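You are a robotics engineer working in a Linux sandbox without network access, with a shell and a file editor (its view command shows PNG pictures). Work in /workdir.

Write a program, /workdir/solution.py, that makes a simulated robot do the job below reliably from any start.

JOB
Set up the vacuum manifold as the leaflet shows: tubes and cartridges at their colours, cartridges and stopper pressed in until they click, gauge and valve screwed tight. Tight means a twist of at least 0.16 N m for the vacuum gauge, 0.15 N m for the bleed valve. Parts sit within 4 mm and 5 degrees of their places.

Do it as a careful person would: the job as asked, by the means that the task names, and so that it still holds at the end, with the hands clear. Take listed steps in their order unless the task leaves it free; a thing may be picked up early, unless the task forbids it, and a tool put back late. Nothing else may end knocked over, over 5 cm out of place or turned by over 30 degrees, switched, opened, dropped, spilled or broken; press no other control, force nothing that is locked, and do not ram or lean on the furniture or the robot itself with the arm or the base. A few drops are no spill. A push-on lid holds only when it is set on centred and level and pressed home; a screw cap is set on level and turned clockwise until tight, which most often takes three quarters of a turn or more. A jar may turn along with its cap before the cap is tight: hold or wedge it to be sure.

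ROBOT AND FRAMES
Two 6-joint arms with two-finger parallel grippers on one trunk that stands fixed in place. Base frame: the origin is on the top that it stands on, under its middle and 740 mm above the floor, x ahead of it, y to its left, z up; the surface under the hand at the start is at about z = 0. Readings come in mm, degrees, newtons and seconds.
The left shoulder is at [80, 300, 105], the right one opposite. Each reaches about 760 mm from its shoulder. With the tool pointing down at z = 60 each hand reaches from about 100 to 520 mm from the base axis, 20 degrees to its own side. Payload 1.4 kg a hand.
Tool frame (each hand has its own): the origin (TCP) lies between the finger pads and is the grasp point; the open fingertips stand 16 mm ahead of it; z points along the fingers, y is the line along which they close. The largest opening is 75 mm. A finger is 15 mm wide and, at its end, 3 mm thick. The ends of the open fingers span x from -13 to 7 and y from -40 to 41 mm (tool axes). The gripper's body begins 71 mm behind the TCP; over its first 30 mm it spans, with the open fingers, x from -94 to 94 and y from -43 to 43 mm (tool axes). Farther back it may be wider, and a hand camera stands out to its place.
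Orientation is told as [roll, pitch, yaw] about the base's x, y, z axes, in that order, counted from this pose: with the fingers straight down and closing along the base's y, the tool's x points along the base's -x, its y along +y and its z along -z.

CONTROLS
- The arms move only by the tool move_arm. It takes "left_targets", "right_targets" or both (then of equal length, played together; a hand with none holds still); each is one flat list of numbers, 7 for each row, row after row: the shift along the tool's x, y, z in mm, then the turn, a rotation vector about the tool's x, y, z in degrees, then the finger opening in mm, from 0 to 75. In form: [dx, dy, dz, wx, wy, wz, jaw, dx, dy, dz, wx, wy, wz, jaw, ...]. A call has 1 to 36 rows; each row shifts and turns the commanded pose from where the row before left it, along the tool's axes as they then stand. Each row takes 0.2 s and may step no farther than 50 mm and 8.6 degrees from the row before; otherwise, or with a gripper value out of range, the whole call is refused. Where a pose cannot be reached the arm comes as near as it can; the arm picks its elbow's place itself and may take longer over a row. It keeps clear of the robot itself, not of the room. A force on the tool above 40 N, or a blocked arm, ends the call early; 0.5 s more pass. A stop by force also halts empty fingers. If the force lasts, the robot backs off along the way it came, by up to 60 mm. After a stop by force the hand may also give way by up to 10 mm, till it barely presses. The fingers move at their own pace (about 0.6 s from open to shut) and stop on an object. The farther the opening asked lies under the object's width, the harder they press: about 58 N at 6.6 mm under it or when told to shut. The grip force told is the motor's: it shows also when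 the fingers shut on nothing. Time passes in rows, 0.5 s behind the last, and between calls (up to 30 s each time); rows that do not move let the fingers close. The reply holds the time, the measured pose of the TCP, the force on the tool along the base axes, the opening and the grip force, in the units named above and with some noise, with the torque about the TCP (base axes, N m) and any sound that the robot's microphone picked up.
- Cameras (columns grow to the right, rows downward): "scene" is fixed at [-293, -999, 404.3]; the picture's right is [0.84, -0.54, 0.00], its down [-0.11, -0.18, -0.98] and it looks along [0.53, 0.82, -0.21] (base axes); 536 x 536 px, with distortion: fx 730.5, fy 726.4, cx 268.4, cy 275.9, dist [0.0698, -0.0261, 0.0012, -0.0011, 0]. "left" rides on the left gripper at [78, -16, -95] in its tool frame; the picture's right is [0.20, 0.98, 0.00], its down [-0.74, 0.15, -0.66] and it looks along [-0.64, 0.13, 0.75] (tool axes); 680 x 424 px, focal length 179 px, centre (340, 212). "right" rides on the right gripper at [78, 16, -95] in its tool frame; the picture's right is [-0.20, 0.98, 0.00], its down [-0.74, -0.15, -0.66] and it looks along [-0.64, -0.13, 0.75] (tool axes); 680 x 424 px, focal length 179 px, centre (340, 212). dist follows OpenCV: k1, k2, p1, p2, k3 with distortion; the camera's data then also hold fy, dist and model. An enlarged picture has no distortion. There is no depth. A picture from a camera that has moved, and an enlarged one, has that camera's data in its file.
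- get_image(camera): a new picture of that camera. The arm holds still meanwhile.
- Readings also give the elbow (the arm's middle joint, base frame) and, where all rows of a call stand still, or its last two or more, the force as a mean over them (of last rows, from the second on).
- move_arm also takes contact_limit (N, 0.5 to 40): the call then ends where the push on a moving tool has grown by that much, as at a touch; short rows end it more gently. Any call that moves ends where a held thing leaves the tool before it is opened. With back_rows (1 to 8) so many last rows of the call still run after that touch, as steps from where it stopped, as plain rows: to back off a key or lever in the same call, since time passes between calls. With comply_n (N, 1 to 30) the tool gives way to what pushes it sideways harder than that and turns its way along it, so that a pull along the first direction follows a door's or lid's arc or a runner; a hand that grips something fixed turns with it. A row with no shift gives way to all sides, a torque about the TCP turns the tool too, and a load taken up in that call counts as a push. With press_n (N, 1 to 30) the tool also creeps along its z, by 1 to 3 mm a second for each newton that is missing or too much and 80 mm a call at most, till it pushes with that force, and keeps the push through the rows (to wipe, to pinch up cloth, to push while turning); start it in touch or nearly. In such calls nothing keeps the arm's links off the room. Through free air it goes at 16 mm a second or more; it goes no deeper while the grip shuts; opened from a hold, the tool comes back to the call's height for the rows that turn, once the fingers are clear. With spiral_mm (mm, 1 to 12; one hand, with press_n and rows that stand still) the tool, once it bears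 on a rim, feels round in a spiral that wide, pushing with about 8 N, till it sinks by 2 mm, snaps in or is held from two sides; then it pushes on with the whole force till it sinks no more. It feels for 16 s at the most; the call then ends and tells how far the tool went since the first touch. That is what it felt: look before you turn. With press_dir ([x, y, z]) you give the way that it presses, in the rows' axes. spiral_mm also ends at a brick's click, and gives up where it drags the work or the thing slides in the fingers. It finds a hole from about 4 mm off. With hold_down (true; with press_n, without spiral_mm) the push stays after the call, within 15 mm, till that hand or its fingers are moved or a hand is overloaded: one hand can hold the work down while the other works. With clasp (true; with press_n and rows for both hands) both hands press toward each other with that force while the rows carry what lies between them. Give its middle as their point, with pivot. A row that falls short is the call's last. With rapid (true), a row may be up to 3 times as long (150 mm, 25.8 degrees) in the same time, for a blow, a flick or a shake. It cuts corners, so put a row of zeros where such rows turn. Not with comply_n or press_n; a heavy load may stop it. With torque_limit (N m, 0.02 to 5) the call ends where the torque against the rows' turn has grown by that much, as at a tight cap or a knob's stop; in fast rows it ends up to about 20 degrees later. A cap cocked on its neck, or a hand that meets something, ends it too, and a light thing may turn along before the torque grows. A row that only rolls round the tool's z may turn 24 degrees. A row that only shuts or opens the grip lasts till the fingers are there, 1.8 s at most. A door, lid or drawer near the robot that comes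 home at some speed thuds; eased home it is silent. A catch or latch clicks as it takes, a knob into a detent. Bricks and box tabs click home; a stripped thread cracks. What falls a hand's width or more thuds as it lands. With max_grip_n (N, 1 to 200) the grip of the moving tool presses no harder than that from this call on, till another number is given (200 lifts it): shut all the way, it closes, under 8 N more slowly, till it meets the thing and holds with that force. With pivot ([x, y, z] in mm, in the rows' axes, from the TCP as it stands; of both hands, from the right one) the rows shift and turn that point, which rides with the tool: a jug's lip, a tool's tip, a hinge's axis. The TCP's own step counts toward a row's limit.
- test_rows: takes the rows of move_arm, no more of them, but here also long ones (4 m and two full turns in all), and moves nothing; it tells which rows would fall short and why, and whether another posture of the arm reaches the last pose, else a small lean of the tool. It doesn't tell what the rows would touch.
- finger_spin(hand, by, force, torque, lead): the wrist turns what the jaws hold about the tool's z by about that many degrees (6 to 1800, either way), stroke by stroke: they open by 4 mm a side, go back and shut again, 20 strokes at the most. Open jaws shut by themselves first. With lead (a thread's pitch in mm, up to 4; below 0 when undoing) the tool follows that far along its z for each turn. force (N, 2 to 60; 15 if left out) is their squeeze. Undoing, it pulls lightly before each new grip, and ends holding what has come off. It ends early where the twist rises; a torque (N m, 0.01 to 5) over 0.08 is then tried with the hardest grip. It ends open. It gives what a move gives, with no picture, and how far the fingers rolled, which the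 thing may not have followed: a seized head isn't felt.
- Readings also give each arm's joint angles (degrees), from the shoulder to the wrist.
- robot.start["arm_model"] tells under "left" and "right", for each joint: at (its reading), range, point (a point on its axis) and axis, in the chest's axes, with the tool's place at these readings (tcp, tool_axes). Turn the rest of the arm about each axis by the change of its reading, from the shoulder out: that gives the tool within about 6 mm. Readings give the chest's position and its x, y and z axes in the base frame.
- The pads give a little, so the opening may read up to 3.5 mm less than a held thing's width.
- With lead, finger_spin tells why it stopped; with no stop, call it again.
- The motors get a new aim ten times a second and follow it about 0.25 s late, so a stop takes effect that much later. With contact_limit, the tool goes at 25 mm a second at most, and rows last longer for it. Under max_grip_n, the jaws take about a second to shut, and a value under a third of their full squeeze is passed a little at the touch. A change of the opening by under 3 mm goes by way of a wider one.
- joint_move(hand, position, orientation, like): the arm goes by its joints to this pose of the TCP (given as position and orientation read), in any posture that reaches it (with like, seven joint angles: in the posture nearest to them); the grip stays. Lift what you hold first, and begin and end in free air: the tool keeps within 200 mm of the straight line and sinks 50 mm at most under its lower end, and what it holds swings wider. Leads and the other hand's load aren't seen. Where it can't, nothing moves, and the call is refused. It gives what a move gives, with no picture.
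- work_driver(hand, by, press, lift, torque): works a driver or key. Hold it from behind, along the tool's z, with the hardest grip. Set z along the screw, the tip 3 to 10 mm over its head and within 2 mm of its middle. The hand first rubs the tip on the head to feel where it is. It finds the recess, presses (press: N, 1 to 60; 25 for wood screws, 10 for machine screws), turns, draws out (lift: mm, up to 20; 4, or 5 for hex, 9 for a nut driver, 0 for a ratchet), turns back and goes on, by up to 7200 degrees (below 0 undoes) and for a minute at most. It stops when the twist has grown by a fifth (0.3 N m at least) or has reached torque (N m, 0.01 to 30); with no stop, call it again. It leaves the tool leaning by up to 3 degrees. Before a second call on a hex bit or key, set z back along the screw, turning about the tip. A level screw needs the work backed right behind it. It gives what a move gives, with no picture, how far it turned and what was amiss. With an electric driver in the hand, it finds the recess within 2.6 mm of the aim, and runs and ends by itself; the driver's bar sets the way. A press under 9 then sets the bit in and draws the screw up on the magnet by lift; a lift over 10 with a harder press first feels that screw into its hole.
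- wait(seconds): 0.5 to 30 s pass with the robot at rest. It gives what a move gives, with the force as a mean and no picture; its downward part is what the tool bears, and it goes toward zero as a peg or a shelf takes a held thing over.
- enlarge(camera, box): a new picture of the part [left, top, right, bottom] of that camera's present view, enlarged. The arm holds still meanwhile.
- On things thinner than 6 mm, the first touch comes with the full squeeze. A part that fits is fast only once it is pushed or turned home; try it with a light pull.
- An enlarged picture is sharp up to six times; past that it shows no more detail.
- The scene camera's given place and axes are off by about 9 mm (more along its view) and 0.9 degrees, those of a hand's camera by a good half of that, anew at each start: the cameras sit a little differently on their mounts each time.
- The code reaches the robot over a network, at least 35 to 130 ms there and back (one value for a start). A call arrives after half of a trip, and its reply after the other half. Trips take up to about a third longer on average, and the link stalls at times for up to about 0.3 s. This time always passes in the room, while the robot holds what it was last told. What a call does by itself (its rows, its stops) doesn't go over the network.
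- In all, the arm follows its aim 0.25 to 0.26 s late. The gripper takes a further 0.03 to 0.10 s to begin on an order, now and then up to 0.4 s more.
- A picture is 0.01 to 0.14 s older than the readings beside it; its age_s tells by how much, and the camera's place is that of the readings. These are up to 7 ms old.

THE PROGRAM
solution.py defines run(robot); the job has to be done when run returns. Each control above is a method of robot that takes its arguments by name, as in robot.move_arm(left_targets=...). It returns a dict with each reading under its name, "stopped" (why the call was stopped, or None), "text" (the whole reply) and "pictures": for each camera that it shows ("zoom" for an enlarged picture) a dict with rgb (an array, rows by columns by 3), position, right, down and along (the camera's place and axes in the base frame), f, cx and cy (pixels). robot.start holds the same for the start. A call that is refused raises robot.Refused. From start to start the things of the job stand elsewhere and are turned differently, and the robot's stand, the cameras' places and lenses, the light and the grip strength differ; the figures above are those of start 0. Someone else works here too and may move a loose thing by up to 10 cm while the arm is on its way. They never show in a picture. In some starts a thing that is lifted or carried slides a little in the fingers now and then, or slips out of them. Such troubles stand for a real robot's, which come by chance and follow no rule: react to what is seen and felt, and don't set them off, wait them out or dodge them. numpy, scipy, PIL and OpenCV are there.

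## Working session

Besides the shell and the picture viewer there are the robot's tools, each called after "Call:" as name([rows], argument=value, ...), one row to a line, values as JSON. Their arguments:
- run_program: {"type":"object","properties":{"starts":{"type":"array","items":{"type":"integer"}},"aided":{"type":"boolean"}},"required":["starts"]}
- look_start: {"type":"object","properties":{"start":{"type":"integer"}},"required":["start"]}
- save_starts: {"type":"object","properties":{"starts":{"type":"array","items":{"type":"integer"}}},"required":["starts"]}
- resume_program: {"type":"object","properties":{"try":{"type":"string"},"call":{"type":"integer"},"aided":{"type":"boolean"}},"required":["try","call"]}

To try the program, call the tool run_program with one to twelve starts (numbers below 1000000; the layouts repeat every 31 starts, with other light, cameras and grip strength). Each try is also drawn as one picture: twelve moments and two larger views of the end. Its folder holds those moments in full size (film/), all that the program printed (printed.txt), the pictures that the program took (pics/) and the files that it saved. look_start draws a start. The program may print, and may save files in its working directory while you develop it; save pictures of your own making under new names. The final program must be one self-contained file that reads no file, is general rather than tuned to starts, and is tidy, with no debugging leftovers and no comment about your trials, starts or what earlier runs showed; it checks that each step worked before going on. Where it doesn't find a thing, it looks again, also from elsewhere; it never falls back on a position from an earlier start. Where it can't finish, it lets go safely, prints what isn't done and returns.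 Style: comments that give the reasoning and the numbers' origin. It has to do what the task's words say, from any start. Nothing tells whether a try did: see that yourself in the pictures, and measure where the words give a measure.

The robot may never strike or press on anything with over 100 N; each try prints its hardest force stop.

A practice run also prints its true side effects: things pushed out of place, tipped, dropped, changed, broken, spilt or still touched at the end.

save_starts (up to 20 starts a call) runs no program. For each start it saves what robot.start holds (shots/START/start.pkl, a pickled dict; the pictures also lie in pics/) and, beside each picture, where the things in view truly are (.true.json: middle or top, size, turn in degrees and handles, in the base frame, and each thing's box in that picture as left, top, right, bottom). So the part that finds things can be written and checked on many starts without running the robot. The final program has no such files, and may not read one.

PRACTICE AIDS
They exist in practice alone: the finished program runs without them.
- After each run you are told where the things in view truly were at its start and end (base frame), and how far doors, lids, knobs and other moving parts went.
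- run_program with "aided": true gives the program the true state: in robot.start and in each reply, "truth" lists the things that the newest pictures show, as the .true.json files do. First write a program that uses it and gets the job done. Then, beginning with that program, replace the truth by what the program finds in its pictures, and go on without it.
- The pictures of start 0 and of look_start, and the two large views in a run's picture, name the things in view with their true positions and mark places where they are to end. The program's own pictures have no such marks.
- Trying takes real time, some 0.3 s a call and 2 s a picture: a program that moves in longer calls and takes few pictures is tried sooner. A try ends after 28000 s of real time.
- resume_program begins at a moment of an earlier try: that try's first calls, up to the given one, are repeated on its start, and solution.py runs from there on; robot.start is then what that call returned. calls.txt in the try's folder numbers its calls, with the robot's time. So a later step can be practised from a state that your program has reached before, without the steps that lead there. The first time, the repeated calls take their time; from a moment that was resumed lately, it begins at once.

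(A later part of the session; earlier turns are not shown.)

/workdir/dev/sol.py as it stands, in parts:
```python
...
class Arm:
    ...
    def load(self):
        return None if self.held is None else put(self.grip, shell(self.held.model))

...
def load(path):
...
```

Call:
run_program(starts=[22,26,45,23,24,52,58,59], aided=true)

```text
start 22: the program ran to its end; ended at 1773 s after 1231 calls; force stops 0; side effects: none; picture: runs/046_start22/film.png
truly, at the start (base frame, mm): collection rack middle [251.0, 570.0, 53.0], turned 104.0 degrees; manifold lid middle [483.0, 577.0, 22.0], turned -52.0 degrees; red collection tube middle [446.0, -70.0, 54.0], turned -90.0 degrees; stopcock middle [491.0, 170.0, 6.0], turned -163.0 degrees; yellow collection tube middle [446.0, -158.0, 54.0], turned -90.0 degrees; stopcock middle [207.0, 163.0, 6.0], turned 143.0 degrees; green collection tube middle [446.0, 18.0, 54.0], turned -90.0 degrees; stopcock middle [287.0, -246.0, 6.0], turned -99.0 degrees; blue collection tube middle [446.0, -114.0, 54.0], turned -90.0 degrees; stopcock middle [245.0, 177.0, 11.0], turned -3.0 degrees; purple collection tube middle [446.0, -26.0, 54.0], turned -90.0 degrees; stopcock middle [653.0, -78.0, 6.0], turned -143.0 degrees; red cartridge middle [283.0, -97.0, 9.0], turned 17.0 degrees; yellow cartridge middle [462.0, 93.0, 9.0], turned 89.0 degrees; green cartridge middle [397.0, -235.0, 9.0], turned 99.0 degrees; blue cartridge middle [398.0, -26.0, 42.0], turned 90.0 degrees
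truly, at the end (base frame, mm): collection rack middle [328.0, 209.0, 61.0], turned -90.0 degrees; manifold lid middle [328.0, 211.0, 138.0], turned -90.0 degrees; stopcock middle [309.0, 160.0, 140.0], turned -90.0 degrees; stopcock middle [309.0, 296.0, 140.0], turned -88.0 degrees; stopcock middle [309.0, 228.0, 140.0], turned -93.0 degrees; stopcock middle [309.0, 194.0, 140.0], turned -90.0 degrees; stopcock middle [309.0, 262.0, 140.0], turned -91.0 degrees; red cartridge middle [308.0, 296.0, 194.0], turned 70.0 degrees; yellow cartridge middle [308.0, 261.0, 194.0], turned 131.0 degrees; green cartridge middle [307.0, 227.0, 195.0], turned 91.0 degrees; blue cartridge middle [309.0, 194.0, 194.0], turned 51.0 degrees; purple cartridge middle [309.0, 160.0, 194.0], turned 40.0 degrees; port stopper middle [309.0, 126.0, 136.0], turned 130.0 degrees; vacuum gauge middle [352.0, 287.0, 150.0], turned 41.0 degrees; bleed valve middle [352.0, 135.0, 153.0], turned 140.0 degrees; rotor knob middle [232.0, -555.0, 12.0], turned 90.0 degrees
missing [('stopcock', None)] []
CHECKPOINT found call 261 cpu 46 
the gauge is tight at 0.54 N m
the valve is tight at 0.38 N m
the stopper has clicked
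trying anew: the stopcock does not show at its place
trying anew: the stopcock was missed by the fingers
the blue cartridge has clicked
the purple cartridge has clicked
the yellow cartridge has clicked
the green cartridge has clicked
the red cartridge has clicked
CHECKPOINT end call 1229 cpu 218 {'move_arm': (797, 2387, 5149), 'enlarge': (405, 452, 0), 'get_image': (27, 38, 0)}
not done: [] rss 348

start 26: the program ran to its end; ended at 1000 s after 574 calls; force stops 0; side effects: none; picture: runs/046_start26/film.png
truly, at the start (base frame, mm): collection rack middle [241.0, 470.0, 53.0], turned -92.0 degrees; manifold lid middle [424.0, 492.0, 22.0], turned 82.0 degrees; red collection tube middle [462.0, -73.0, 54.0], turned -90.0 degrees; stopcock middle [206.0, 271.0, 6.0], turned -111.0 degrees; yellow collection tube middle [463.0, -161.0, 54.0], turned -90.0 degrees; stopcock middle [338.0, -10.0, 6.0], turned -144.0 degrees; green collection tube middle [462.0, 15.0, 54.0], turned -90.0 degrees; stopcock middle [336.0, -153.0, 6.0], turned 132.0 degrees; blue collection tube middle [463.0, -117.0, 54.0], turned -90.0 degrees; stopcock middle [204.0, -223.0, 6.0], turned 79.0 degrees; purple collection tube middle [462.0, -29.0, 54.0], turned -90.0 degrees; stopcock middle [130.0, 88.0, 6.0], turned -95.0 degrees; red cartridge middle [415.0, -117.0, 42.0], turned 90.0 degrees; yellow cartridge middle [465.0, 89.0, 9.0], turned -60.0 degrees; green cartridge middle [337.0, -241.0, 9.0], turned -169.0 degrees; blue cartridge middle [414.0, -29.0, 42.0], turned 90.0 degrees
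truly, at the end (base frame, mm): collection rack middle [329.0, 209.0, 61.0], turned -90.0 degrees; manifold lid middle [328.0, 209.0, 138.0], turned -90.0 degrees; stopcock middle [206.0, 271.0, 6.0], turned -111.0 degrees; stopcock middle [338.0, -10.0, 6.0], turned -144.0 degrees; stopcock middle [336.0, -153.0, 6.0], turned 132.0 degrees; stopcock middle [204.0, -223.0, 6.0], turned 79.0 degrees; stopcock middle [130.0, 88.0, 6.0], turned -95.0 degrees; red cartridge middle [415.0, -117.0, 42.0], turned 90.0 degrees; yellow cartridge middle [465.0, 89.0, 9.0], turned -60.0 degrees; green cartridge middle [337.0, -241.0, 9.0], turned -169.0 degrees; blue cartridge middle [414.0, -29.0, 42.0], turned 90.0 degrees; purple cartridge middle [414.0, -73.0, 42.0], turned 90.0 degrees; port stopper middle [97.0, -147.0, 8.0], turned -165.0 degrees; vacuum gauge middle [142.0, -11.0, 26.0], turned -23.0 degrees; bleed valve middle [351.0, 133.0, 153.0], turned 79.0 degrees; rotor cross middle [327.0, -415.0, 17.0], turned -86.0 degrees
CHECKPOINT found call 143 cpu 29 
trying anew: the lid slipped out of the fingers
the valve is tight at 0.43 N m
trying anew: the gauge slipped out of the fingers
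trying anew: no grip takes the gauge
trying anew: no grip takes the gauge
trying anew: the gauge cannot be taken where it seems to be
trying anew: no grip takes the gauge
trying anew: no grip takes the gauge
trying anew: the gauge cannot be taken where it seems to be
trying anew: no grip takes the gauge
trying anew: no grip takes the gauge
trying anew: the gauge cannot be taken where it seems to be
trying anew: no grip takes the gauge
trying anew: no grip takes the gauge
trying anew: the gauge cannot be taken where it seems to be
trying anew: no grip takes the gauge
trying anew: no grip takes the gauge
trying anew: the gauge cannot be taken where it seems to be
trying anew: no grip takes the gauge
trying anew: no grip takes the gauge
stopped: dev cap: 572 calls, 19 troubles
CHECKPOINT end call 572 cpu 497 {'move_arm': (313, 1032, 2515), 'enlarge': (232, 388, 0), 'get_image': (27, 39, 0)}
not done: ['red cartridge', 'blue cartridge', 'purple cartridge', 'stopcock', 'stopcock', 'yellow cartridge', 'stopper', 'stopcock', 'stopcock', 'stopcock', 'green cartridge', 'gauge'] rss 314

start 45: the program ran to its end; ended at 1577 s after 1061 calls; force stops 0; side effects: none; picture: runs/046_start45/film.png
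truly, at the start (base frame, mm): collection rack middle [91.0, 666.0, 53.0], turned -25.0 degrees; manifold lid middle [329.0, 722.0, 22.0], turned -80.0 degrees; red collection tube middle [429.0, 278.0, 54.0], turned -85.0 degrees; stopcock middle [140.0, 531.0, 6.0], turned 140.0 degrees; yellow collection tube middle [437.0, 191.0, 54.0], turned -85.0 degrees; green collection tube middle [422.0, 366.0, 54.0], turned -85.0 degrees; stopcock middle [150.0, 223.0, 6.0], turned -102.0 degrees; blue collection tube middle [433.0, 235.0, 54.0], turned -85.0 degrees; stopcock middle [309.0, 279.0, 6.0], turned 40.0 degrees; purple collection tube middle [426.0, 322.0, 54.0], turned -85.0 degrees; stopcock middle [153.0, 330.0, 6.0], turned -2.0 degrees; red cartridge middle [305.0, 118.0, 9.0], turned -171.0 degrees; yellow cartridge middle [374.0, 362.0, 42.0], turned 95.0 degrees; green cartridge middle [444.0, 92.0, 9.0], turned -51.0 degrees; blue cartridge middle [378.0, 318.0, 42.0], turned 95.0 degrees; purple cartridge middle [381.0, 274.0, 42.0], turned 95.0 degrees
truly, at the end (base frame, mm): collection rack middle [279.0, 460.0, 61.0], turned -90.0 degrees; manifold lid middle [278.0, 459.0, 138.0], turned -90.0 degrees; red collection tube middle [260.0, 546.0, 61.0], turned -30.0 degrees; stopcock middle [259.0, 510.0, 140.0], turned -88.0 degrees; yellow collection tube middle [261.0, 511.0, 61.0], turned -130.0 degrees; stopcock middle [260.0, 409.0, 140.0], turned -89.0 degrees; green collection tube middle [261.0, 477.0, 61.0], turned -150.0 degrees; stopcock middle [259.0, 544.0, 140.0], turned -89.0 degrees; blue collection tube middle [261.0, 444.0, 61.0], turned -91.0 degrees; stopcock middle [259.0, 442.0, 140.0], turned -90.0 degrees; purple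 collection tube middle [261.0, 409.0, 61.0], turned -140.0 degrees; stopcock middle [259.0, 477.0, 140.0], turned -89.0 degrees; red cartridge middle [259.0, 545.0, 194.0], turned 90.0 degrees; yellow cartridge middle [259.0, 510.0, 194.0], turned 50.0 degrees; green cartridge middle [259.0, 477.0, 194.0], turned 91.0 degrees; blue cartridge middle [259.0, 442.0, 194.0], turned 100.0 degrees
CHECKPOINT found call 135 cpu 28 
the valve is tight at 0.34 N m
the gauge is tight at 0.61 N m
the stopper has clicked
trying anew: the stopcock slipped out of the fingers
trying anew: the stopcock does not show at its place
the yellow cartridge has clicked
the blue cartridge has clicked
the purple cartridge has clicked
the green cartridge has clicked
the red cartridge has clicked
CHECKPOINT end call 1059 cpu 200 {'move_arm': (721, 2230, 4199), 'enlarge': (325, 405, 0), 'get_image': (13, 23, 0)}
not done: [] rss 292

start 23: the program ran to its end; ended at 1931 s after 1222 calls; force stops 0; side effects: none; picture: runs/046_start23/film.png
truly, at the start (base frame, mm): collection rack middle [202.0, 372.0, 53.0], turned 117.0 degrees; manifold lid middle [389.0, 407.0, 22.0], turned -89.0 degrees; red collection tube middle [446.0, -170.0, 54.0], turned -90.0 degrees; stopcock middle [176.0, -313.0, 6.0], turned -17.0 degrees; yellow collection tube middle [446.0, -258.0, 54.0], turned -90.0 degrees; stopcock middle [452.0, -4.0, 6.0], turned 66.0 degrees; green collection tube middle [446.0, -82.0, 54.0], turned -90.0 degrees; blue collection tube middle [446.0, -214.0, 54.0], turned -90.0 degrees; stopcock middle [448.0, 129.0, 6.0], turned 58.0 degrees; purple collection tube middle [446.0, -126.0, 54.0], turned -90.0 degrees; red cartridge middle [364.0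, -219.0, 9.0], turned -166.0 degrees; yellow cartridge middle [368.0, -46.0, 9.0], turned -66.0 degrees; green cartridge middle [508.0, -295.0, 9.0], turned -57.0 degrees; blue cartridge middle [340.0, -124.0, 9.0], turned 166.0 degrees; purple cartridge middle [398.0, -170.0, 42.0], turned 90.0 degrees; port stopper middle [188.0, -229.0, 8.0], turned -126.0 degrees
truly, at the end (base frame, mm): collection rack middle [325.0, 109.0, 61.0], turned -90.0 degrees; manifold lid middle [328.0, 109.0, 138.0], turned -90.0 degrees; red collection tube middle [306.0, 194.0, 61.0], turned -36.0 degrees; stopcock middle [309.0, 194.0, 140.0], turned -89.0 degrees; yellow collection tube middle [306.0, 159.0, 61.0], turned -31.0 degrees; stopcock middle [309.0, 92.0, 140.0], turned -91.0 degrees; green collection tube middle [306.0, 126.0, 61.0], turned -39.0 degrees; stopcock middle [309.0, 126.0, 140.0], turned -91.0 degrees; blue collection tube middle [305.0, 92.0, 61.0], turned 20.0 degrees; stopcock middle [309.0, 160.0, 140.0], turned -91.0 degrees; purple collection tube middle [306.0, 58.0, 61.0], turned -10.0 degrees; stopcock middle [309.0, 58.0, 140.0], turned -91.0 degrees; red cartridge middle [309.0, 194.0, 194.0], turned 122.0 degrees; yellow cartridge middle [308.0, 160.0, 194.0], turned 89.0 degrees; green cartridge middle [308.0, 125.0, 195.0], turned -114.0 degrees; blue cartridge middle [307.0, 92.0, 194.0], turned 85.0 degrees
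CHECKPOINT found call 159 cpu 37 
the gauge is tight at 0.33 N m
the valve is tight at 0.32 N m
trying anew: the stopcock does not show at its place
trying anew: the stopcock does not show where it was left
the stopper has clicked
the purple cartridge has clicked
the red cartridge has clicked
the yellow cartridge has clicked
the blue cartridge has clicked
the green cartridge has clicked
CHECKPOINT end call 1220 cpu 233 {'move_arm': (839, 2513, 5387), 'enlarge': (368, 454, 0), 'get_image': (13, 22, 0)}
not done: [] rss 295

start 24: the program ran to its end; ended at 2138 s after 1349 calls; force stops 0; side effects: none; picture: runs/046_start24/film.png
truly, at the start (base frame, mm): collection rack middle [214.0, 399.0, 53.0], turned -103.0 degrees; manifold lid middle [424.0, 362.0, 22.0], turned 90.0 degrees; red collection tube middle [446.0, -270.0, 54.0], turned -90.0 degrees; stopcock middle [458.0, -118.0, 6.0], turned -110.0 degrees; yellow collection tube middle [446.0, -358.0, 54.0], turned -90.0 degrees; stopcock middle [504.0, -307.0, 6.0], turned 24.0 degrees; green collection tube middle [446.0, -182.0, 54.0], turned -90.0 degrees; stopcock middle [397.0, -452.0, 6.0], turned 143.0 degrees; blue collection tube middle [446.0, -314.0, 54.0], turned -90.0 degrees; stopcock middle [442.0, 17.0, 6.0], turned -62.0 degrees; purple collection tube middle [446.0, -226.0, 54.0], turned -90.0 degrees; stopcock middle [215.0, 21.0, 6.0], turned -55.0 degrees; red cartridge middle [398.0, -314.0, 42.0], turned 90.0 degrees; yellow cartridge middle [410.0, -104.0, 9.0], turned 39.0 degrees; green cartridge middle [272.0, -437.0, 9.0], turned -60.0 degrees; blue cartridge middle [398.0, -226.0, 42.0], turned 90.0 degrees
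truly, at the end (base frame, mm): collection rack middle [327.0, 9.0, 61.0], turned -89.0 degrees; manifold lid middle [328.0, 11.0, 138.0], turned -90.0 degrees; stopcock middle [309.0, 62.0, 140.0], turned -91.0 degrees; yellow collection tube middle [307.0, 60.0, 61.0], turned 30.0 degrees; stopcock middle [309.0, 96.0, 140.0], turned -89.0 degrees; green collection tube middle [308.0, 26.0, 61.0], turned -57.0 degrees; stopcock middle [309.0, -7.0, 140.0], turned -91.0 degrees; blue collection tube middle [308.0, -8.0, 61.0], turned 51.0 degrees; stopcock middle [309.0, -40.0, 140.0], turned -90.0 degrees; purple collection tube middle [310.0, -42.0, 61.0], turned -119.0 degrees; stopcock middle [309.0, 27.0, 140.0], turned -91.0 degrees; red cartridge middle [309.0, 96.0, 194.0], turned 111.0 degrees; yellow cartridge middle [307.0, 62.0, 194.0], turned 50.0 degrees; green cartridge middle [309.0, 28.0, 194.0], turned 79.0 degrees; blue cartridge middle [309.0, -7.0, 194.0], turned 60.0 degrees; purple cartridge middle [309.0, -41.0, 194.0], turned 101.0 degrees
missing [('cartridge', 'yellow')] []
missing [('cartridge', 'yellow')] []
CHECKPOINT found call 340 cpu 65 
the valve is tight at 0.45 N m
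the gauge is tight at 0.35 N m
trying anew: the stopcock does not show at its place
trying anew: no grip takes the stopcock
trying anew: the right arm was stopped: out of reach
trying anew: no grip takes the stopcock
trying anew: the right arm was stopped: out of reach
trying anew: the stopcock cannot be taken where it seems to be
trying anew: the stopcock does not show where it was left
trying anew: the stopcock does not show where it was left
the stopper has clicked
trying anew: the stopper does not show where it was left
the red cartridge has clicked
the blue cartridge has clicked
the purple cartridge has clicked
the green cartridge has clicked
the yellow cartridge has clicked
CHECKPOINT end call 1347 cpu 306 {'move_arm': (829, 2588, 5816), 'enlarge': (481, 559, 0), 'get_image': (37, 52, 0)}
not done: [] rss 436

start 52: the program ran to its end; ended at 4680 s after 2565 calls; force stops 0; side effects: none; picture: runs/046_start52/film.png
truly, at the start (base frame, mm): collection rack middle [315.0, 335.0, 53.0], turned 19.0 degrees; manifold lid middle [360.0, 501.0, 22.0], turned -168.0 degrees; red collection tube middle [430.0, -205.0, 54.0], turned -87.0 degrees; yellow collection tube middle [434.0, -293.0, 54.0], turned -87.0 degrees; stopcock middle [471.0, 76.0, 6.0], turned 58.0 degrees; green collection tube middle [426.0, -118.0, 54.0], turned -87.0 degrees; stopcock middle [509.0, -154.0, 6.0], turned 79.0 degrees; blue collection tube middle [432.0, -249.0, 54.0], turned -87.0 degrees; stopcock middle [333.0, -227.0, 10.0], turned -179.0 degrees; purple collection tube middle [428.0, -162.0, 54.0], turned -87.0 degrees; stopcock middle [196.0, -167.0, 6.0], turned 12.0 degrees; red cartridge middle [384.0, -252.0, 42.0], turned 93.0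 degrees; yellow cartridge middle [378.0, -120.0, 42.0], turned 93.0 degrees; green cartridge middle [354.0, -281.0, 9.0], turned -179.0 degrees; blue cartridge middle [380.0, -164.0, 42.0], turned 93.0 degrees; purple cartridge middle [382.0, -208.0, 42.0], turned 93.0 degrees
truly, at the end (base frame, mm): collection rack middle [328.0, 107.0, 61.0], turned -90.0 degrees; manifold lid middle [327.0, 111.0, 138.0], turned -91.0 degrees; red collection tube middle [310.0, 192.0, 61.0], turned -11.0 degrees; yellow collection tube middle [310.0, 158.0, 61.0], turned 19.0 degrees; stopcock middle [267.0, -110.0, 32.0], turned 25.0 degrees; green collection tube middle [309.0, 124.0, 61.0], turned -60.0 degrees; stopcock middle [503.0, -228.0, 6.0], turned -138.0 degrees; blue collection tube middle [309.0, 91.0, 61.0], turned 39.0 degrees; stopcock middle [334.0, -227.0, 10.0], turned -179.0 degrees; purple collection tube middle [309.0, 57.0, 61.0], turned -22.0 degrees; stopcock middle [196.0, -167.0, 6.0], turned 12.0 degrees; red cartridge middle [384.0, -252.0, 42.0], turned 93.0 degrees; yellow cartridge middle [378.0, -120.0, 42.0], turned 93.0 degrees; green cartridge middle [354.0, -281.0, 9.0], turned -179.0 degrees; blue cartridge middle [380.0, -164.0, 42.0], turned 93.0 degrees; purple cartridge middle [382.0, -208.0, 42.0], turned 93.0 degrees
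stress 52 {'gauge': 'block', 'stopcock': 'block', 'stopper': 'lid'}
missing [('stopcock', None)] []
missing [('stopcock', None)] []
missing [('stopcock', None)] []
CHECKPOINT found call 907 cpu 317 
1151 TEST DROP gauge on block [ 259. -131.   50.]
trying anew: the gauge test drop
the valve is tight at 0.38 N m
the gauge is tight at 0.51 N m
1324 TEST DROP stopcock on block [ 272. -111.   43.]
trying anew: the stopcock test drop
missing [('stopcock', None)] []
missing [('stopcock', None)] []
missing [('stopcock', None)] []
trying anew: the stopcock was missed by the fingers
missing [('stopcock', None)] []
missing [('stopcock', None)] []
missing [('stopcock', None)] []
stopped: dev cap: 2563 calls, 3 troubles
CHECKPOINT end call 2563 cpu 655 {'move_arm': (1138, 4214, 15993), 'enlarge': (1300, 1279, 0), 'get_image': (125, 142, 0)}
not done: ['red cartridge', 'yellow cartridge', 'blue cartridge', 'purple cartridge', 'stopcock', 'stopcock', 'stopper', 'green cartridge', 'stopcock', 'stopcock', 'stopcock (not found)'] rss 405

start 58: the program ran to its end; ended at 3199 s after 2006 calls; force stops 0; side effects: none; picture: runs/046_start58/film.png
truly, at the start (base frame, mm): collection rack middle [179.0, 488.0, 53.0], turned -145.0 degrees; manifold lid middle [531.0, 531.0, 22.0], turned -16.0 degrees; red collection tube middle [446.0, -70.0, 54.0], turned -90.0 degrees; stopcock middle [468.0, 201.0, 6.0], turned -123.0 degrees; yellow collection tube middle [446.0, -158.0, 54.0], turned -90.0 degrees; green collection tube middle [446.0, 18.0, 54.0], turned -90.0 degrees; stopcock middle [508.0, -49.0, 6.0], turned -148.0 degrees; blue collection tube middle [446.0, -114.0, 54.0], turned -90.0 degrees; stopcock middle [452.0, 139.0, 6.0], turned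 -89.0 degrees; purple collection tube middle [446.0, -26.0, 54.0], turned -90.0 degrees; stopcock middle [383.0, -252.0, 6.0], turned 14.0 degrees; red cartridge middle [324.0, -90.0, 9.0], turned 3.0 degrees; yellow cartridge middle [388.0, 75.0, 9.0], turned -93.0 degrees; green cartridge middle [398.0, -158.0, 42.0], turned 90.0 degrees; blue cartridge middle [398.0, -26.0, 42.0], turned 90.0 degrees; purple cartridge middle [398.0, -70.0, 42.0], turned 90.0 degrees
truly, at the end (base frame, mm): collection rack middle [326.0, 209.0, 61.0], turned -90.0 degrees; manifold lid middle [328.0, 210.0, 138.0], turned -90.0 degrees; red collection tube middle [307.0, 295.0, 61.0], turned -1.0 degrees; stopcock middle [309.0, 194.0, 140.0], turned -90.0 degrees; yellow collection tube middle [307.0, 261.0, 61.0], turned -11.0 degrees; stopcock middle [309.0, 227.0, 140.0], turned 9.0 degrees; green collection tube middle [308.0, 227.0, 61.0], turned -12.0 degrees; stopcock middle [309.0, 261.0, 140.0], turned -88.0 degrees; blue collection tube middle [307.0, 192.0, 61.0], turned -50.0 degrees; stopcock middle [309.0, 159.0, 140.0], turned -91.0 degrees; purple collection tube middle [307.0, 159.0, 61.0], turned -11.0 degrees; stopcock middle [309.0, 295.0, 140.0], turned -90.0 degrees; red cartridge middle [324.0, -90.0, 9.0], turned 3.0 degrees; green cartridge middle [398.0, -158.0, 42.0], turned 90.0 degrees; port stopper middle [309.0, 125.0, 136.0], turned 80.0 degrees; vacuum gauge middle [352.0, 286.0, 150.0], turned 139.0 degrees
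stress 58 {'valve': 'lid', 'stopper': 'block', 'stopcock': 'lid'}
CHECKPOINT found call 133 cpu 28 
the gauge is tight at 0.61 N m
416 TEST DROP valve on lid [320. 134. 161.]
trying anew: the valve test drop
trying anew: the valve does not show at its place
the valve is tight at 0.39 N m
566 TEST DROP stopcock on lid [286. 147. 148.]
trying anew: the stopcock test drop
missing [('stopcock', None)] []
missing [('stopcock', None)] []
missing [('stopcock', None)] []
trying anew: the stopcock does not show where it was left
trying anew: the stopcock does not go into its hole
trying anew: the stopcock does not go into its hole
trying anew: the stopcock slipped out of the fingers
missing [('stopcock', None)] []
1827 TEST DROP stopper on block [150.   3.  42.]
trying anew: the stopper test drop
the stopper has clicked
stopped: dev cap: 2003 calls, 8 troubles
CHECKPOINT end call 2003 cpu 437 {'move_arm': (1105, 3907, 9851), 'enlarge': (815, 836, 0), 'get_image': (83, 94, 0)}
not done: ['green cartridge', 'blue cartridge', 'purple cartridge', 'yellow cartridge', 'stopcock', 'red cartridge'] rss 402

start 59: the program ran to its end; ended at 1962 s after 1376 calls; force stops 0; side effects: none; picture: runs/046_start59/film.png
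truly, at the start (base frame, mm): collection rack middle [79.0, 667.0, 53.0], turned 113.0 degrees; manifold lid middle [385.0, 818.0, 22.0], turned 99.0 degrees; red collection tube middle [396.0, 180.0, 54.0], turned -90.0 degrees; stopcock middle [392.0, 434.0, 6.0], turned -109.0 degrees; yellow collection tube middle [396.0, 92.0, 54.0], turned -90.0 degrees; green collection tube middle [396.0, 268.0, 54.0], turned -90.0 degrees; blue collection tube middle [396.0, 136.0, 54.0], turned -90.0 degrees; stopcock middle [512.0, 127.0, 6.0], turned 138.0 degrees; purple collection tube middle [396.0, 224.0, 54.0], turned -90.0 degrees; red cartridge middle [348.0, 136.0, 42.0], turned 90.0 degrees; yellow cartridge middle [348.0, 268.0, 42.0], turned 90.0 degrees; green cartridge middle [362.0, 0.0, 9.0], turned -10.0 degrees; blue cartridge middle [307.0, 218.0, 9.0], turned -153.0 degrees; purple cartridge middle [348.0, 180.0, 42.0], turned 90.0 degrees; port stopper middle [247.0, -18.0, 8.0], turned 2.0 degrees; bleed valve middle [250.0, 148.0, 45.0], turned 90.0 degrees
truly, at the end (base frame, mm): collection rack middle [279.0, 457.0, 61.0], turned -90.0 degrees; manifold lid middle [278.0, 461.0, 138.0], turned -90.0 degrees; red collection tube middle [260.0, 541.0, 61.0], turned -169.0 degrees; stopcock middle [259.0, 478.0, 140.0], turned -87.0 degrees; yellow collection tube middle [261.0, 509.0, 61.0], turned -56.0 degrees; stopcock middle [259.0, 512.0, 140.0], turned -90.0 degrees; green collection tube middle [261.0, 474.0, 61.0], turned -140.0 degrees; stopcock middle [259.0, 410.0, 140.0], turned -90.0 degrees; blue collection tube middle [261.0, 440.0, 61.0], turned -30.0 degrees; stopcock middle [259.0, 444.0, 140.0], turned -89.0 degrees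; purple collection tube middle [261.0, 405.0, 61.0], turned -140.0 degrees; stopcock middle [259.0, 546.0, 140.0], turned -90.0 degrees; red cartridge middle [259.0, 546.0, 194.0], turned 80.0 degrees; yellow cartridge middle [259.0, 512.0, 194.0], turned 11.0 degrees; green cartridge middle [258.0, 478.0, 194.0], turned 79.0 degrees; blue cartridge middle [259.0, 444.0, 194.0], turned 68.0 degrees
stress 59 {'gauge': 'block', 'cartridge': 'block', 'tube': 'block', 'stopcock': 'stand'}
CHECKPOINT found call 142 cpu 33 
212 TEST DROP red tube on block [220. 193.  61.]
trying anew: the red tube test drop
trying anew: the lid slipped out of the fingers
553 TEST DROP gauge on block [205. 211.  50.]
trying anew: the gauge test drop
the valve is tight at 0.34 N m
the gauge is tight at 0.32 N m
710 TEST DROP stopcock on stand [393. 100.  54.]
trying anew: the stopcock test drop
trying anew: something holds the left hand back
the stopper has clicked
trying anew: the stopcock was missed by the fingers
1152 TEST DROP yellow cartridge on block [210. 268.  51.]
trying anew: the yellow cartridge test drop
the purple cartridge has clicked
the red cartridge has clicked
the green cartridge has clicked
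the blue cartridge has clicked
the yellow cartridge has clicked
CHECKPOINT end call 1374 cpu 229 {'move_arm': (949, 2649, 5567), 'enlarge': (412, 457, 0), 'get_image': (13, 22, 0)}
not done: [] rss 296
```

```bash
cd /workdir; grep -n "TROUBLE\|plan gauge\|plan lid\|CHECKPOINT" runs/046_start26/say.txt | head -40; awk '/plan gauge/{c++} c==1' runs/046_start26/say.txt | head -60 | cut -c1-260
```

```text
74:[143] CHECKPOINT found
110:[178] CHECKPOINT rack
148:[209] CHECKPOINT c209
186:[240] CHECKPOINT c240
225:[273] CHECKPOINT c273
264:[305] CHECKPOINT c305
301:[335] CHECKPOINT tube
302:[335] plan lid 7.8 hops 2 left slant 7.5 w 13 31 first 0.1
322:[354] CHECKPOINT c354
323:[354] plan lid 1.6 hops 1 left slant 22.5 w 50.6 68.6 first 0.8
336:[366] TROUBLE the lid slipped out of the fingers
339:[370] CHECKPOINT c370
340:[370] plan lid 1.9 hops 1 left slant 37.5 w 50.6 68.6 first 1.0
366:[395] CHECKPOINT lid
419:[449] CHECKPOINT c449
420:[449] plan gauge 41.1 hops 3 right slant 0 w 0 26.0 first 3.0
421:[449] plan gauge 17.4 hops 3 left slant 0 w 0 26.0 first 3.1
432:[460] TROUBLE the gauge slipped out of the fingers
467:[567] CHECKPOINT c567
468:[567] TROUBLE no grip takes the gauge
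469:[567] CHECKPOINT c567
470:[567] TROUBLE no grip takes the gauge
471:[567] CHECKPOINT c567
472:[567] TROUBLE the gauge cannot be taken where it seems to be
474:[568] CHECKPOINT c568
475:[568] TROUBLE no grip takes the gauge
476:[568] CHECKPOINT c568
477:[568] TROUBLE no grip takes the gauge
478:[568] CHECKPOINT c568
479:[568] TROUBLE the gauge cannot be taken where it seems to be
481:[569] CHECKPOINT c569
482:[569] TROUBLE no grip takes the gauge
483:[569] CHECKPOINT c569
484:[569] TROUBLE no grip takes the gauge
485:[569] CHECKPOINT c569
486:[569] TROUBLE the gauge cannot be taken where it seems to be
488:[570] CHECKPOINT c570
489:[570] TROUBLE no grip takes the gauge
490:[570] CHECKPOINT c570
491:[570] TROUBLE no grip takes the gauge
[449] plan gauge 41.1 hops 3 right slant 0 w 0 26.0 first 3.0
```

```bash
cd /workdir; grep -n "seed\|stopcock" runs/046_start52/say.txt | head -120 | cut -c1-150; grep -h -A3 -B3 stopcock shots/52/pics/000_scene.true.json | grep -A3 centre | tr -d ' \n' | head -c 600; python3 - <<'EOF'
import json
d=json.load(open('/workdir/shots/52/pics/000_scene.true.json'))
for t in (d if isinstance(d,list) else d.get('things',d)):
    if t['name']=='stopcock': print(t)
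EOF
```

```text
50:[118] seed white [479.  67.  10.]
51:[120]   fit 86 ('stopcock', None) g0.92 n221 p0.98 [453.6  83.4   6.6]
52:[120] seed white [ 515. -160.   10.]
53:[122]   fit 87 ('stopcock', None) g0.95 n233 p1.00 [ 487.9 -154.7    5.8]
54:[122] seed white [ 199. -175.   10.]
55:[124]   fit 88 ('stopcock', None) g0.94 n231 p0.98 [ 193.4 -144.     6.2]
56:[124] seed white [  85. -146.   10.]
57:[126]   fit 89 ('stopcock', None) g0.92 n240 p0.94 [  96.5 -170.     5.8]
58:[126] seed white [ 353. -297.   10.]
59:[128]   fit 90 ('stopcock', None) g0.43 n209 p0.67 [ 360.1 -262.4    6.1]
60:[130]   fit 91 ('stopcock', None) g0.36 n195 p0.33 [ 369.3 -266.4   43.3]
61:[130]   fit 91 ('stopcock', None) g0.26 n227 p0.40 [ 358.8 -264.7   42.5]
62:[130]   fit 90 propped ('stopcock', None) g0.59 n238 p0.30 [ 361.1 -255.5   17.2]
63:[130]   fit 91 propped ('stopcock', None) g0.59 n238 p0.30 [ 361.1 -255.5   17.2]
64:[130] seed black [ 195. -323.   10.]
66:[132] seed green [ 354. -267.   10.]
68:[134] seed white [ 514. -505.   10.]
69:[136]   fit 94 ('stopcock', None) g0.35 n230 p0.51 [ 470.5 -476.9    6.4]
70:[136]   fit 94 ('stopcock', None) g0.26 n238 p0.40 [ 494.6 -479.8    6.5]
71:[136] seed white [293.  12.  10.]
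72:[138]   fit 95 ('stopcock', None) g0.35 n234 p0.20 [299.5  -4.9   6.4]
73:[138]   fit 95 ('stopcock', None) g0.28 n245 p0.11 [326.   -2.2   6.4]
74:[140]   fit 95 propped ('stopcock', None) g0.29 n484 p0.10 [292.   -3.5  30.8]
75:[140]   fit 96 propped ('stopcock', None) g0.29 n484 p0.10 [292.   -3.5  30.8]
76:[140] seed white [ 507. -594.   10.]
77:[141]   fit 97 ('stopcock', None) g0.31 n221 p0.20 [ 471.6 -583.1    6.4]
78:[141]   fit 97 ('stopcock', None) g0.40 n239 p0.02 [ 537.1 -562.9    6.6]
79:[141] seed white [ 86. 105.  10.]
80:[143] seed white [379. -72.  10.]
81:[148]   fit 99 propped ('stopcock', None) g0.31 n136 p0.76 [ 359.1 -109.8   38.7]
82:[148]   fit 100 propped ('stopcock', None) g0.31 n136 p0.76 [ 359.1 -109.8   38.7]
83:[148] seed white [387.   0.  10.]
84:[150]   fit 101 ('stopcock', None) g0.15 n234 p0.24 [378.2  14.5   6.5]
85:[152]   fit 101 propped ('stopcock', None) g0.19 n449 p0.19 [382.1   0.6  32.2]
86:[152]   fit 102 propped ('stopcock', None) g0.19 n449 p0.19 [382.1   0.6  32.2]
87:[152] seed white [350. 207.  10.]
88:[156]   fit 104 ('stopcock', None) g0.23 n244 p0.00 [398.6 201.5   6.4]
89:[156]   fit 104 ('stopcock', None) g0.21 n234 p0.00 [294.1 218.4   6.5]
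90:[156]   fit 103 propped ('stopcock', None) g0.17 n429 p0.00 [373.6 216.9  20.8]
91:[156]   fit 104 propped ('stopcock', None) g0.17 n429 p0.00 [373.6 216.9  20.8]
92:[156] seed white [328.  -1.  10.]
93:[158]   fit 105 ('stopcock', None) g0.21 n217 p0.07 [279.6   5.8   6.5]
94:[158]   fit 105 ('stopcock', None) g0.17 n236 p0.13 [383.6   5.4   6.4]
95:[161]   fit 106 ('stopcock', None) g0.10 n224 p0.24 [297.7  -9.4   6.5]
96:[161]   fit 105 propped ('stopcock', None) g0.19 n448 p0.35 [300.9  -2.3  -7.4]
97:[161]   fit 106 propped ('stopcock', None) g0.19 n448 p0.35 [300.9  -2.3  -7.4]
98:[161] seed white [ 336. -233.   10.]
99:[164]   fit 107 ('stopcock', None) g0.74 n177 p0.45 [ 337.5 -205.8    6.4]
100:[164]   fit 107 ('stopcock', None) g0.36 n162 p0.55 [ 339.9 -245.2    6.5]
101:[166]   fit 108 ('stopcock', None) g0.58 n190 p0.63 [ 339.7 -203.4    6.1]
102:[166]   fit 108 ('stopcock', None) g0.43 n115 p0.48 [ 302.2 -212.8    6.6]
103:[166]   fit 107 propped ('stopcock', None) g0.67 n408 p0.65 [ 337.8 -206.1    2.5]
104:[166]   fit 108 propped ('stopcock', None) g0.67 n408 p0.65 [ 337.8 -206.1    2.5]
105:[166] seed white [ 499. -690.   10.]
106:[169] seed white [543. 332.  10.]
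107:[171] seed white [ 516. -618.   10.]
108:[172] seed white [ 524. -431.   10.]
109:[174] seed white [418. 275.  10.]
110:[176] seed white [337. 286.  10.]
111:[180] seed white [312. 238.  10.]
112:[183] seed white [369. 187.  10.]
113:[185]   fit 118 ('stopcock', None) g0.24 n229 p0.00 [386.2 216.1   6.3]
114:[187]   fit 119 ('stopcock', None) g0.20 n224 p0.04 [368.2 130.    6.7]
115:[187]   fit 119 ('stopcock', None) g0.18 n245 p0.07 [373.1 197.3   6.8]
116:[187]   fit 118 propped ('stopcock', None) g0.31 n430 p0.10 [373.8 213.4  28.8]
117:[187]   fit 119 propped ('stopcock', None) g0.31 n430 p0.10 [373.8 213.4  28.8]
118:[187] seed white [396. 129.  10.]
119:[191]   fit 121 ('stopcock', None) g0.19 n236 p0.33 [352.  108.4   6.6]
120:[191]   fit 121 ('stopcock', None) g0.28 n231 p0.09 [371.8 177.7   6.4]
121:[191]   fit 120 propped ('stopcock', None) g0.12 n468 p0.20 [365.2 174.7  15.6]
122:[191]   fit 121 propped ('stopcock', None) g0.12 n468 p0.20 [365.2 174.7  15.6]
123:[191] seed white [317. 376.  10.]
124:[195]   fit 123 ('stopcock', None) g0.41 n123 p0.86 [345.8 377.4  66.6]
125:[195]   fit 122 propped ('stopcock', None) g0.26 n290 p0.82 [341.9 378.5  66.7]
126:[195]   fit 123 propped ('stopcock', None) g0.26 n290 p0.82 [341.9 378.5  66.7]
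127:[195] seed white [112. 199.  10.]
128:[198] seed white [ 53. -59.  10.]
129:[200] seed white [-20.  86.  10.]
153:[294] seed white [299.  12.  10.]
154:[297]   fit 204 ('stopcock', None) g0.17 n252 p0.00 [232.4  21.1   6.7]
155:[299]   fit 205 ('stopcock', None) g0.17 n243 p0.47 [282.5  44.4   6.4]
156:[299]   fit 205 ('stopcock', None) g0.27 n244 p0.09 [336.1   0.8   6.5]
157:[299]   fit 204 propped ('stopcock', None) g0.22 n403 p0.31 [287.3   8.1 -16.2]
158:[299]   fit 205 propped ('stopcock', None) g0.22 n403 p0.31 [287.3   8.1 -16.2]
159:[299] seed white [369. 187.  10.]
160:[301]   fit 206 ('stopcock', None) g0.23 n231 p0.24 [394.5 203.3   6.6]
161:[301]   fit 206 ('stopcock', None) g0.21 n229 p0.13 [353.4 208.    6.6]
162:[303]   fit 207 ('stopcock', None) g0.22 n234 p0.00 [373.3 186.6   6.4]
163:[303]   fit 206 propped ('stopcock', None) g0.26 n474 p0.08 [324.9 205.1   2.5]
164:[303]   fit 207 propped ('stopcock', None) g0.26 n474 p0.08 [324.9 205.1   2.5]
165:[303] seed white [ 335. -236.   10.]
166:[305]   fit 208 ('stopcock', None) g0.68 n178 p0.40 [ 337.3 -206.2    6.5]
167:[305]   fit 208 ('stopcock', None) g0.43 n88 p0.41 [ 322.3 -248.5    6.4]
168:[307]   fit 209 ('stopcock', None) g0.30 n169 p0.29 [ 329.  -236.5   31.5]
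169:[307]   fit 208 propped ('stopcock', None) g0.72 n325 p0.46 [ 336.9 -206.7    3.1]
170:[307]   fit 209 propped ('stopcock', None) g0.72 n325 p0.46 [ 336.9 -206.7    3.1]
171:[307] seed white [ 507. -594.   10.]
172:[309]   fit 210 ('stopcock', None) g0.36 n239 p0.44 [ 516.3 -532.1    6.7]
173:[311]   fit 211 ('stopcock', None) g0.23 n245 p0.16 [ 535.  -633.9    6.6]
174:[311]   fit 210 propped ('stopcock', None) g0.33 n450 p0.26 [ 504.4 -555.9   45.9]
175:[311]   fit 211 propped ('stopcock', None) g0.33 n450 p0.26 [ 504.4 -555.9   45.9]
176:[311] seed white [ 514. -505.   10.]
177:[313]   fit 212 ('stopcock', None) g0.44 n234 p0.20 [ 472.7 -466.5    6.5]
178:[313]   fit 212 ('stopcock', None) g0.28 n244 p0.27 [ 474.4 -465.3    6.4]
179:[315]   fit 213 ('stopcock', None) g0.39 n238 p0.07 [ 455.2 -489.9    6.4]
180:[315]   fit 213 ('stopcock', None) g0.24 n237 p0.04 [ 572.9 -494.4    6.9]
181:[315]   fit 212 propped ('stopcock', None) g0.22 n478 p0.18 [ 477.4 -470.2   10.9]
182:[315]   fit 213 propped ('stopcock', None) g0.22 n478 p0.18 [ 477.4 -470.2   10.9]
183:[315] seed white [ 86. 105.  10.]
184:[319] seed white [327. 378.  10.]
185:[323]   fit 217 ('stopcock', None) g0.29 n119 p0.86 [361.2 349.6  66.9]
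186:[323]   fit 216 propped ('stopcock', None) g0.36 n90 p0.30 [338.1 339.2  55.2]
187:[323]   fit 217 propped ('stopcock', None) g0.36 n90 p0.30 [338.1 339.2  55.2]
188:[323] seed white [373.  90.  10.]
189:[327]   fit 218 propped ('stopcock', None) g0.13 n423 p0.00 [378.   68.4  -4.8]
190:[327]   fit 219 propped ('stopcock', None) g0.13 n423 p0.00 [378.   68.4  -4.8]
191:[327] seed white [379. -72.  10.]
192:[331] seed white [387.   0.  10.]
193:[333]   fit 222 ('stopcock', None) g0.24 n227 p0.24 [373.   54.2   6.6]
194:[335]   fit 223 ('stopcock', None) g0.20 n247 p0.42 [389.3  38.    6.5]
{"time_s":0.0,"things":[{"name":"collectionrack","centre":[315.0,335.0,53.0],"size":[200.0,82.0,105.0],"yaw":19.0,"tilt":0,"foot_top_z":[0.0,105.0],"box":[165,240,267,282]},{"name":"manifoldlid","centre":[360.0,501.0,22.0],"size":[228.0,108.0,44.0],"yaw":-168.0,"tilt":0,"foot_top_z":[0.0,44.0],"box":[161,249,270,261]},{"name":"redcollectiontube","centre":[430.0,-205.0,54.0],"size":[16.0,16.0,100.0],"yaw":-87.0,"tilt":0,"foot_top_z":[4.0,104.0],"box":[390,290,403,335]},{"name":"yellowcollectiontube","centre":[434.0,-293.0,54.0],"size":[16.0,16.0,100.0],"yaw":-87.0,"tilt":0,"foot_top_z":[4.0,104{'name': 'stopcock', 'centre': [471.0, 76.0, 6.0], 'size': [13.0, 22.0, 49.0], 'yaw': 58.0, 'tilt': 90, 'foot_top_z': [-2.0, 15.0], 'box': [324, 296, 352, 305]}
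{'name': 'stopcock', 'centre': [509.0, -154.0, 6.0], 'size': [13.0, 22.0, 49.0], 'yaw': 79.0, 'tilt': 90, 'foot_top_z': [-2.0, 15.0], 'box': [414, 330, 439, 343]}
{'name': 'stopcock', 'centre': [333.0, -227.0, 10.0], 'size': [13.0, 22.0, 49.0], 'yaw': -179.0, 'tilt': 74, 'foot_top_z': [-8.0, 29.0], 'box': [340, 357, 352, 367]}
{'name': 'stopcock', 'centre': [196.0, -167.0, 6.0], 'size': [13.0, 22.0, 49.0], 'yaw': 12.0, 'tilt': 90, 'foot_top_z': [-2.0, 15.0], 'box': [226, 359, 249, 376]}
```

```bash
cd /workdir; ls; wc -l src/*; diff -rq src src_045
```

```text
dev
pics
runs
shots
solution.py
src
src_028
src_031
src_041
src_042
src_045
start0
tmp
   215 src/a_geo.py
   327 src/b_vision.py
   198 src/c_parts.py
   101 src/d_calib.py
   220 src/e_room.py
   414 src/f_arm.py
   875 src/g_find.py
   285 src/h_plan.py
   559 src/j_job.py
   120 src/y_dev.py
   104 src/z_dev.py
  3418 total
```

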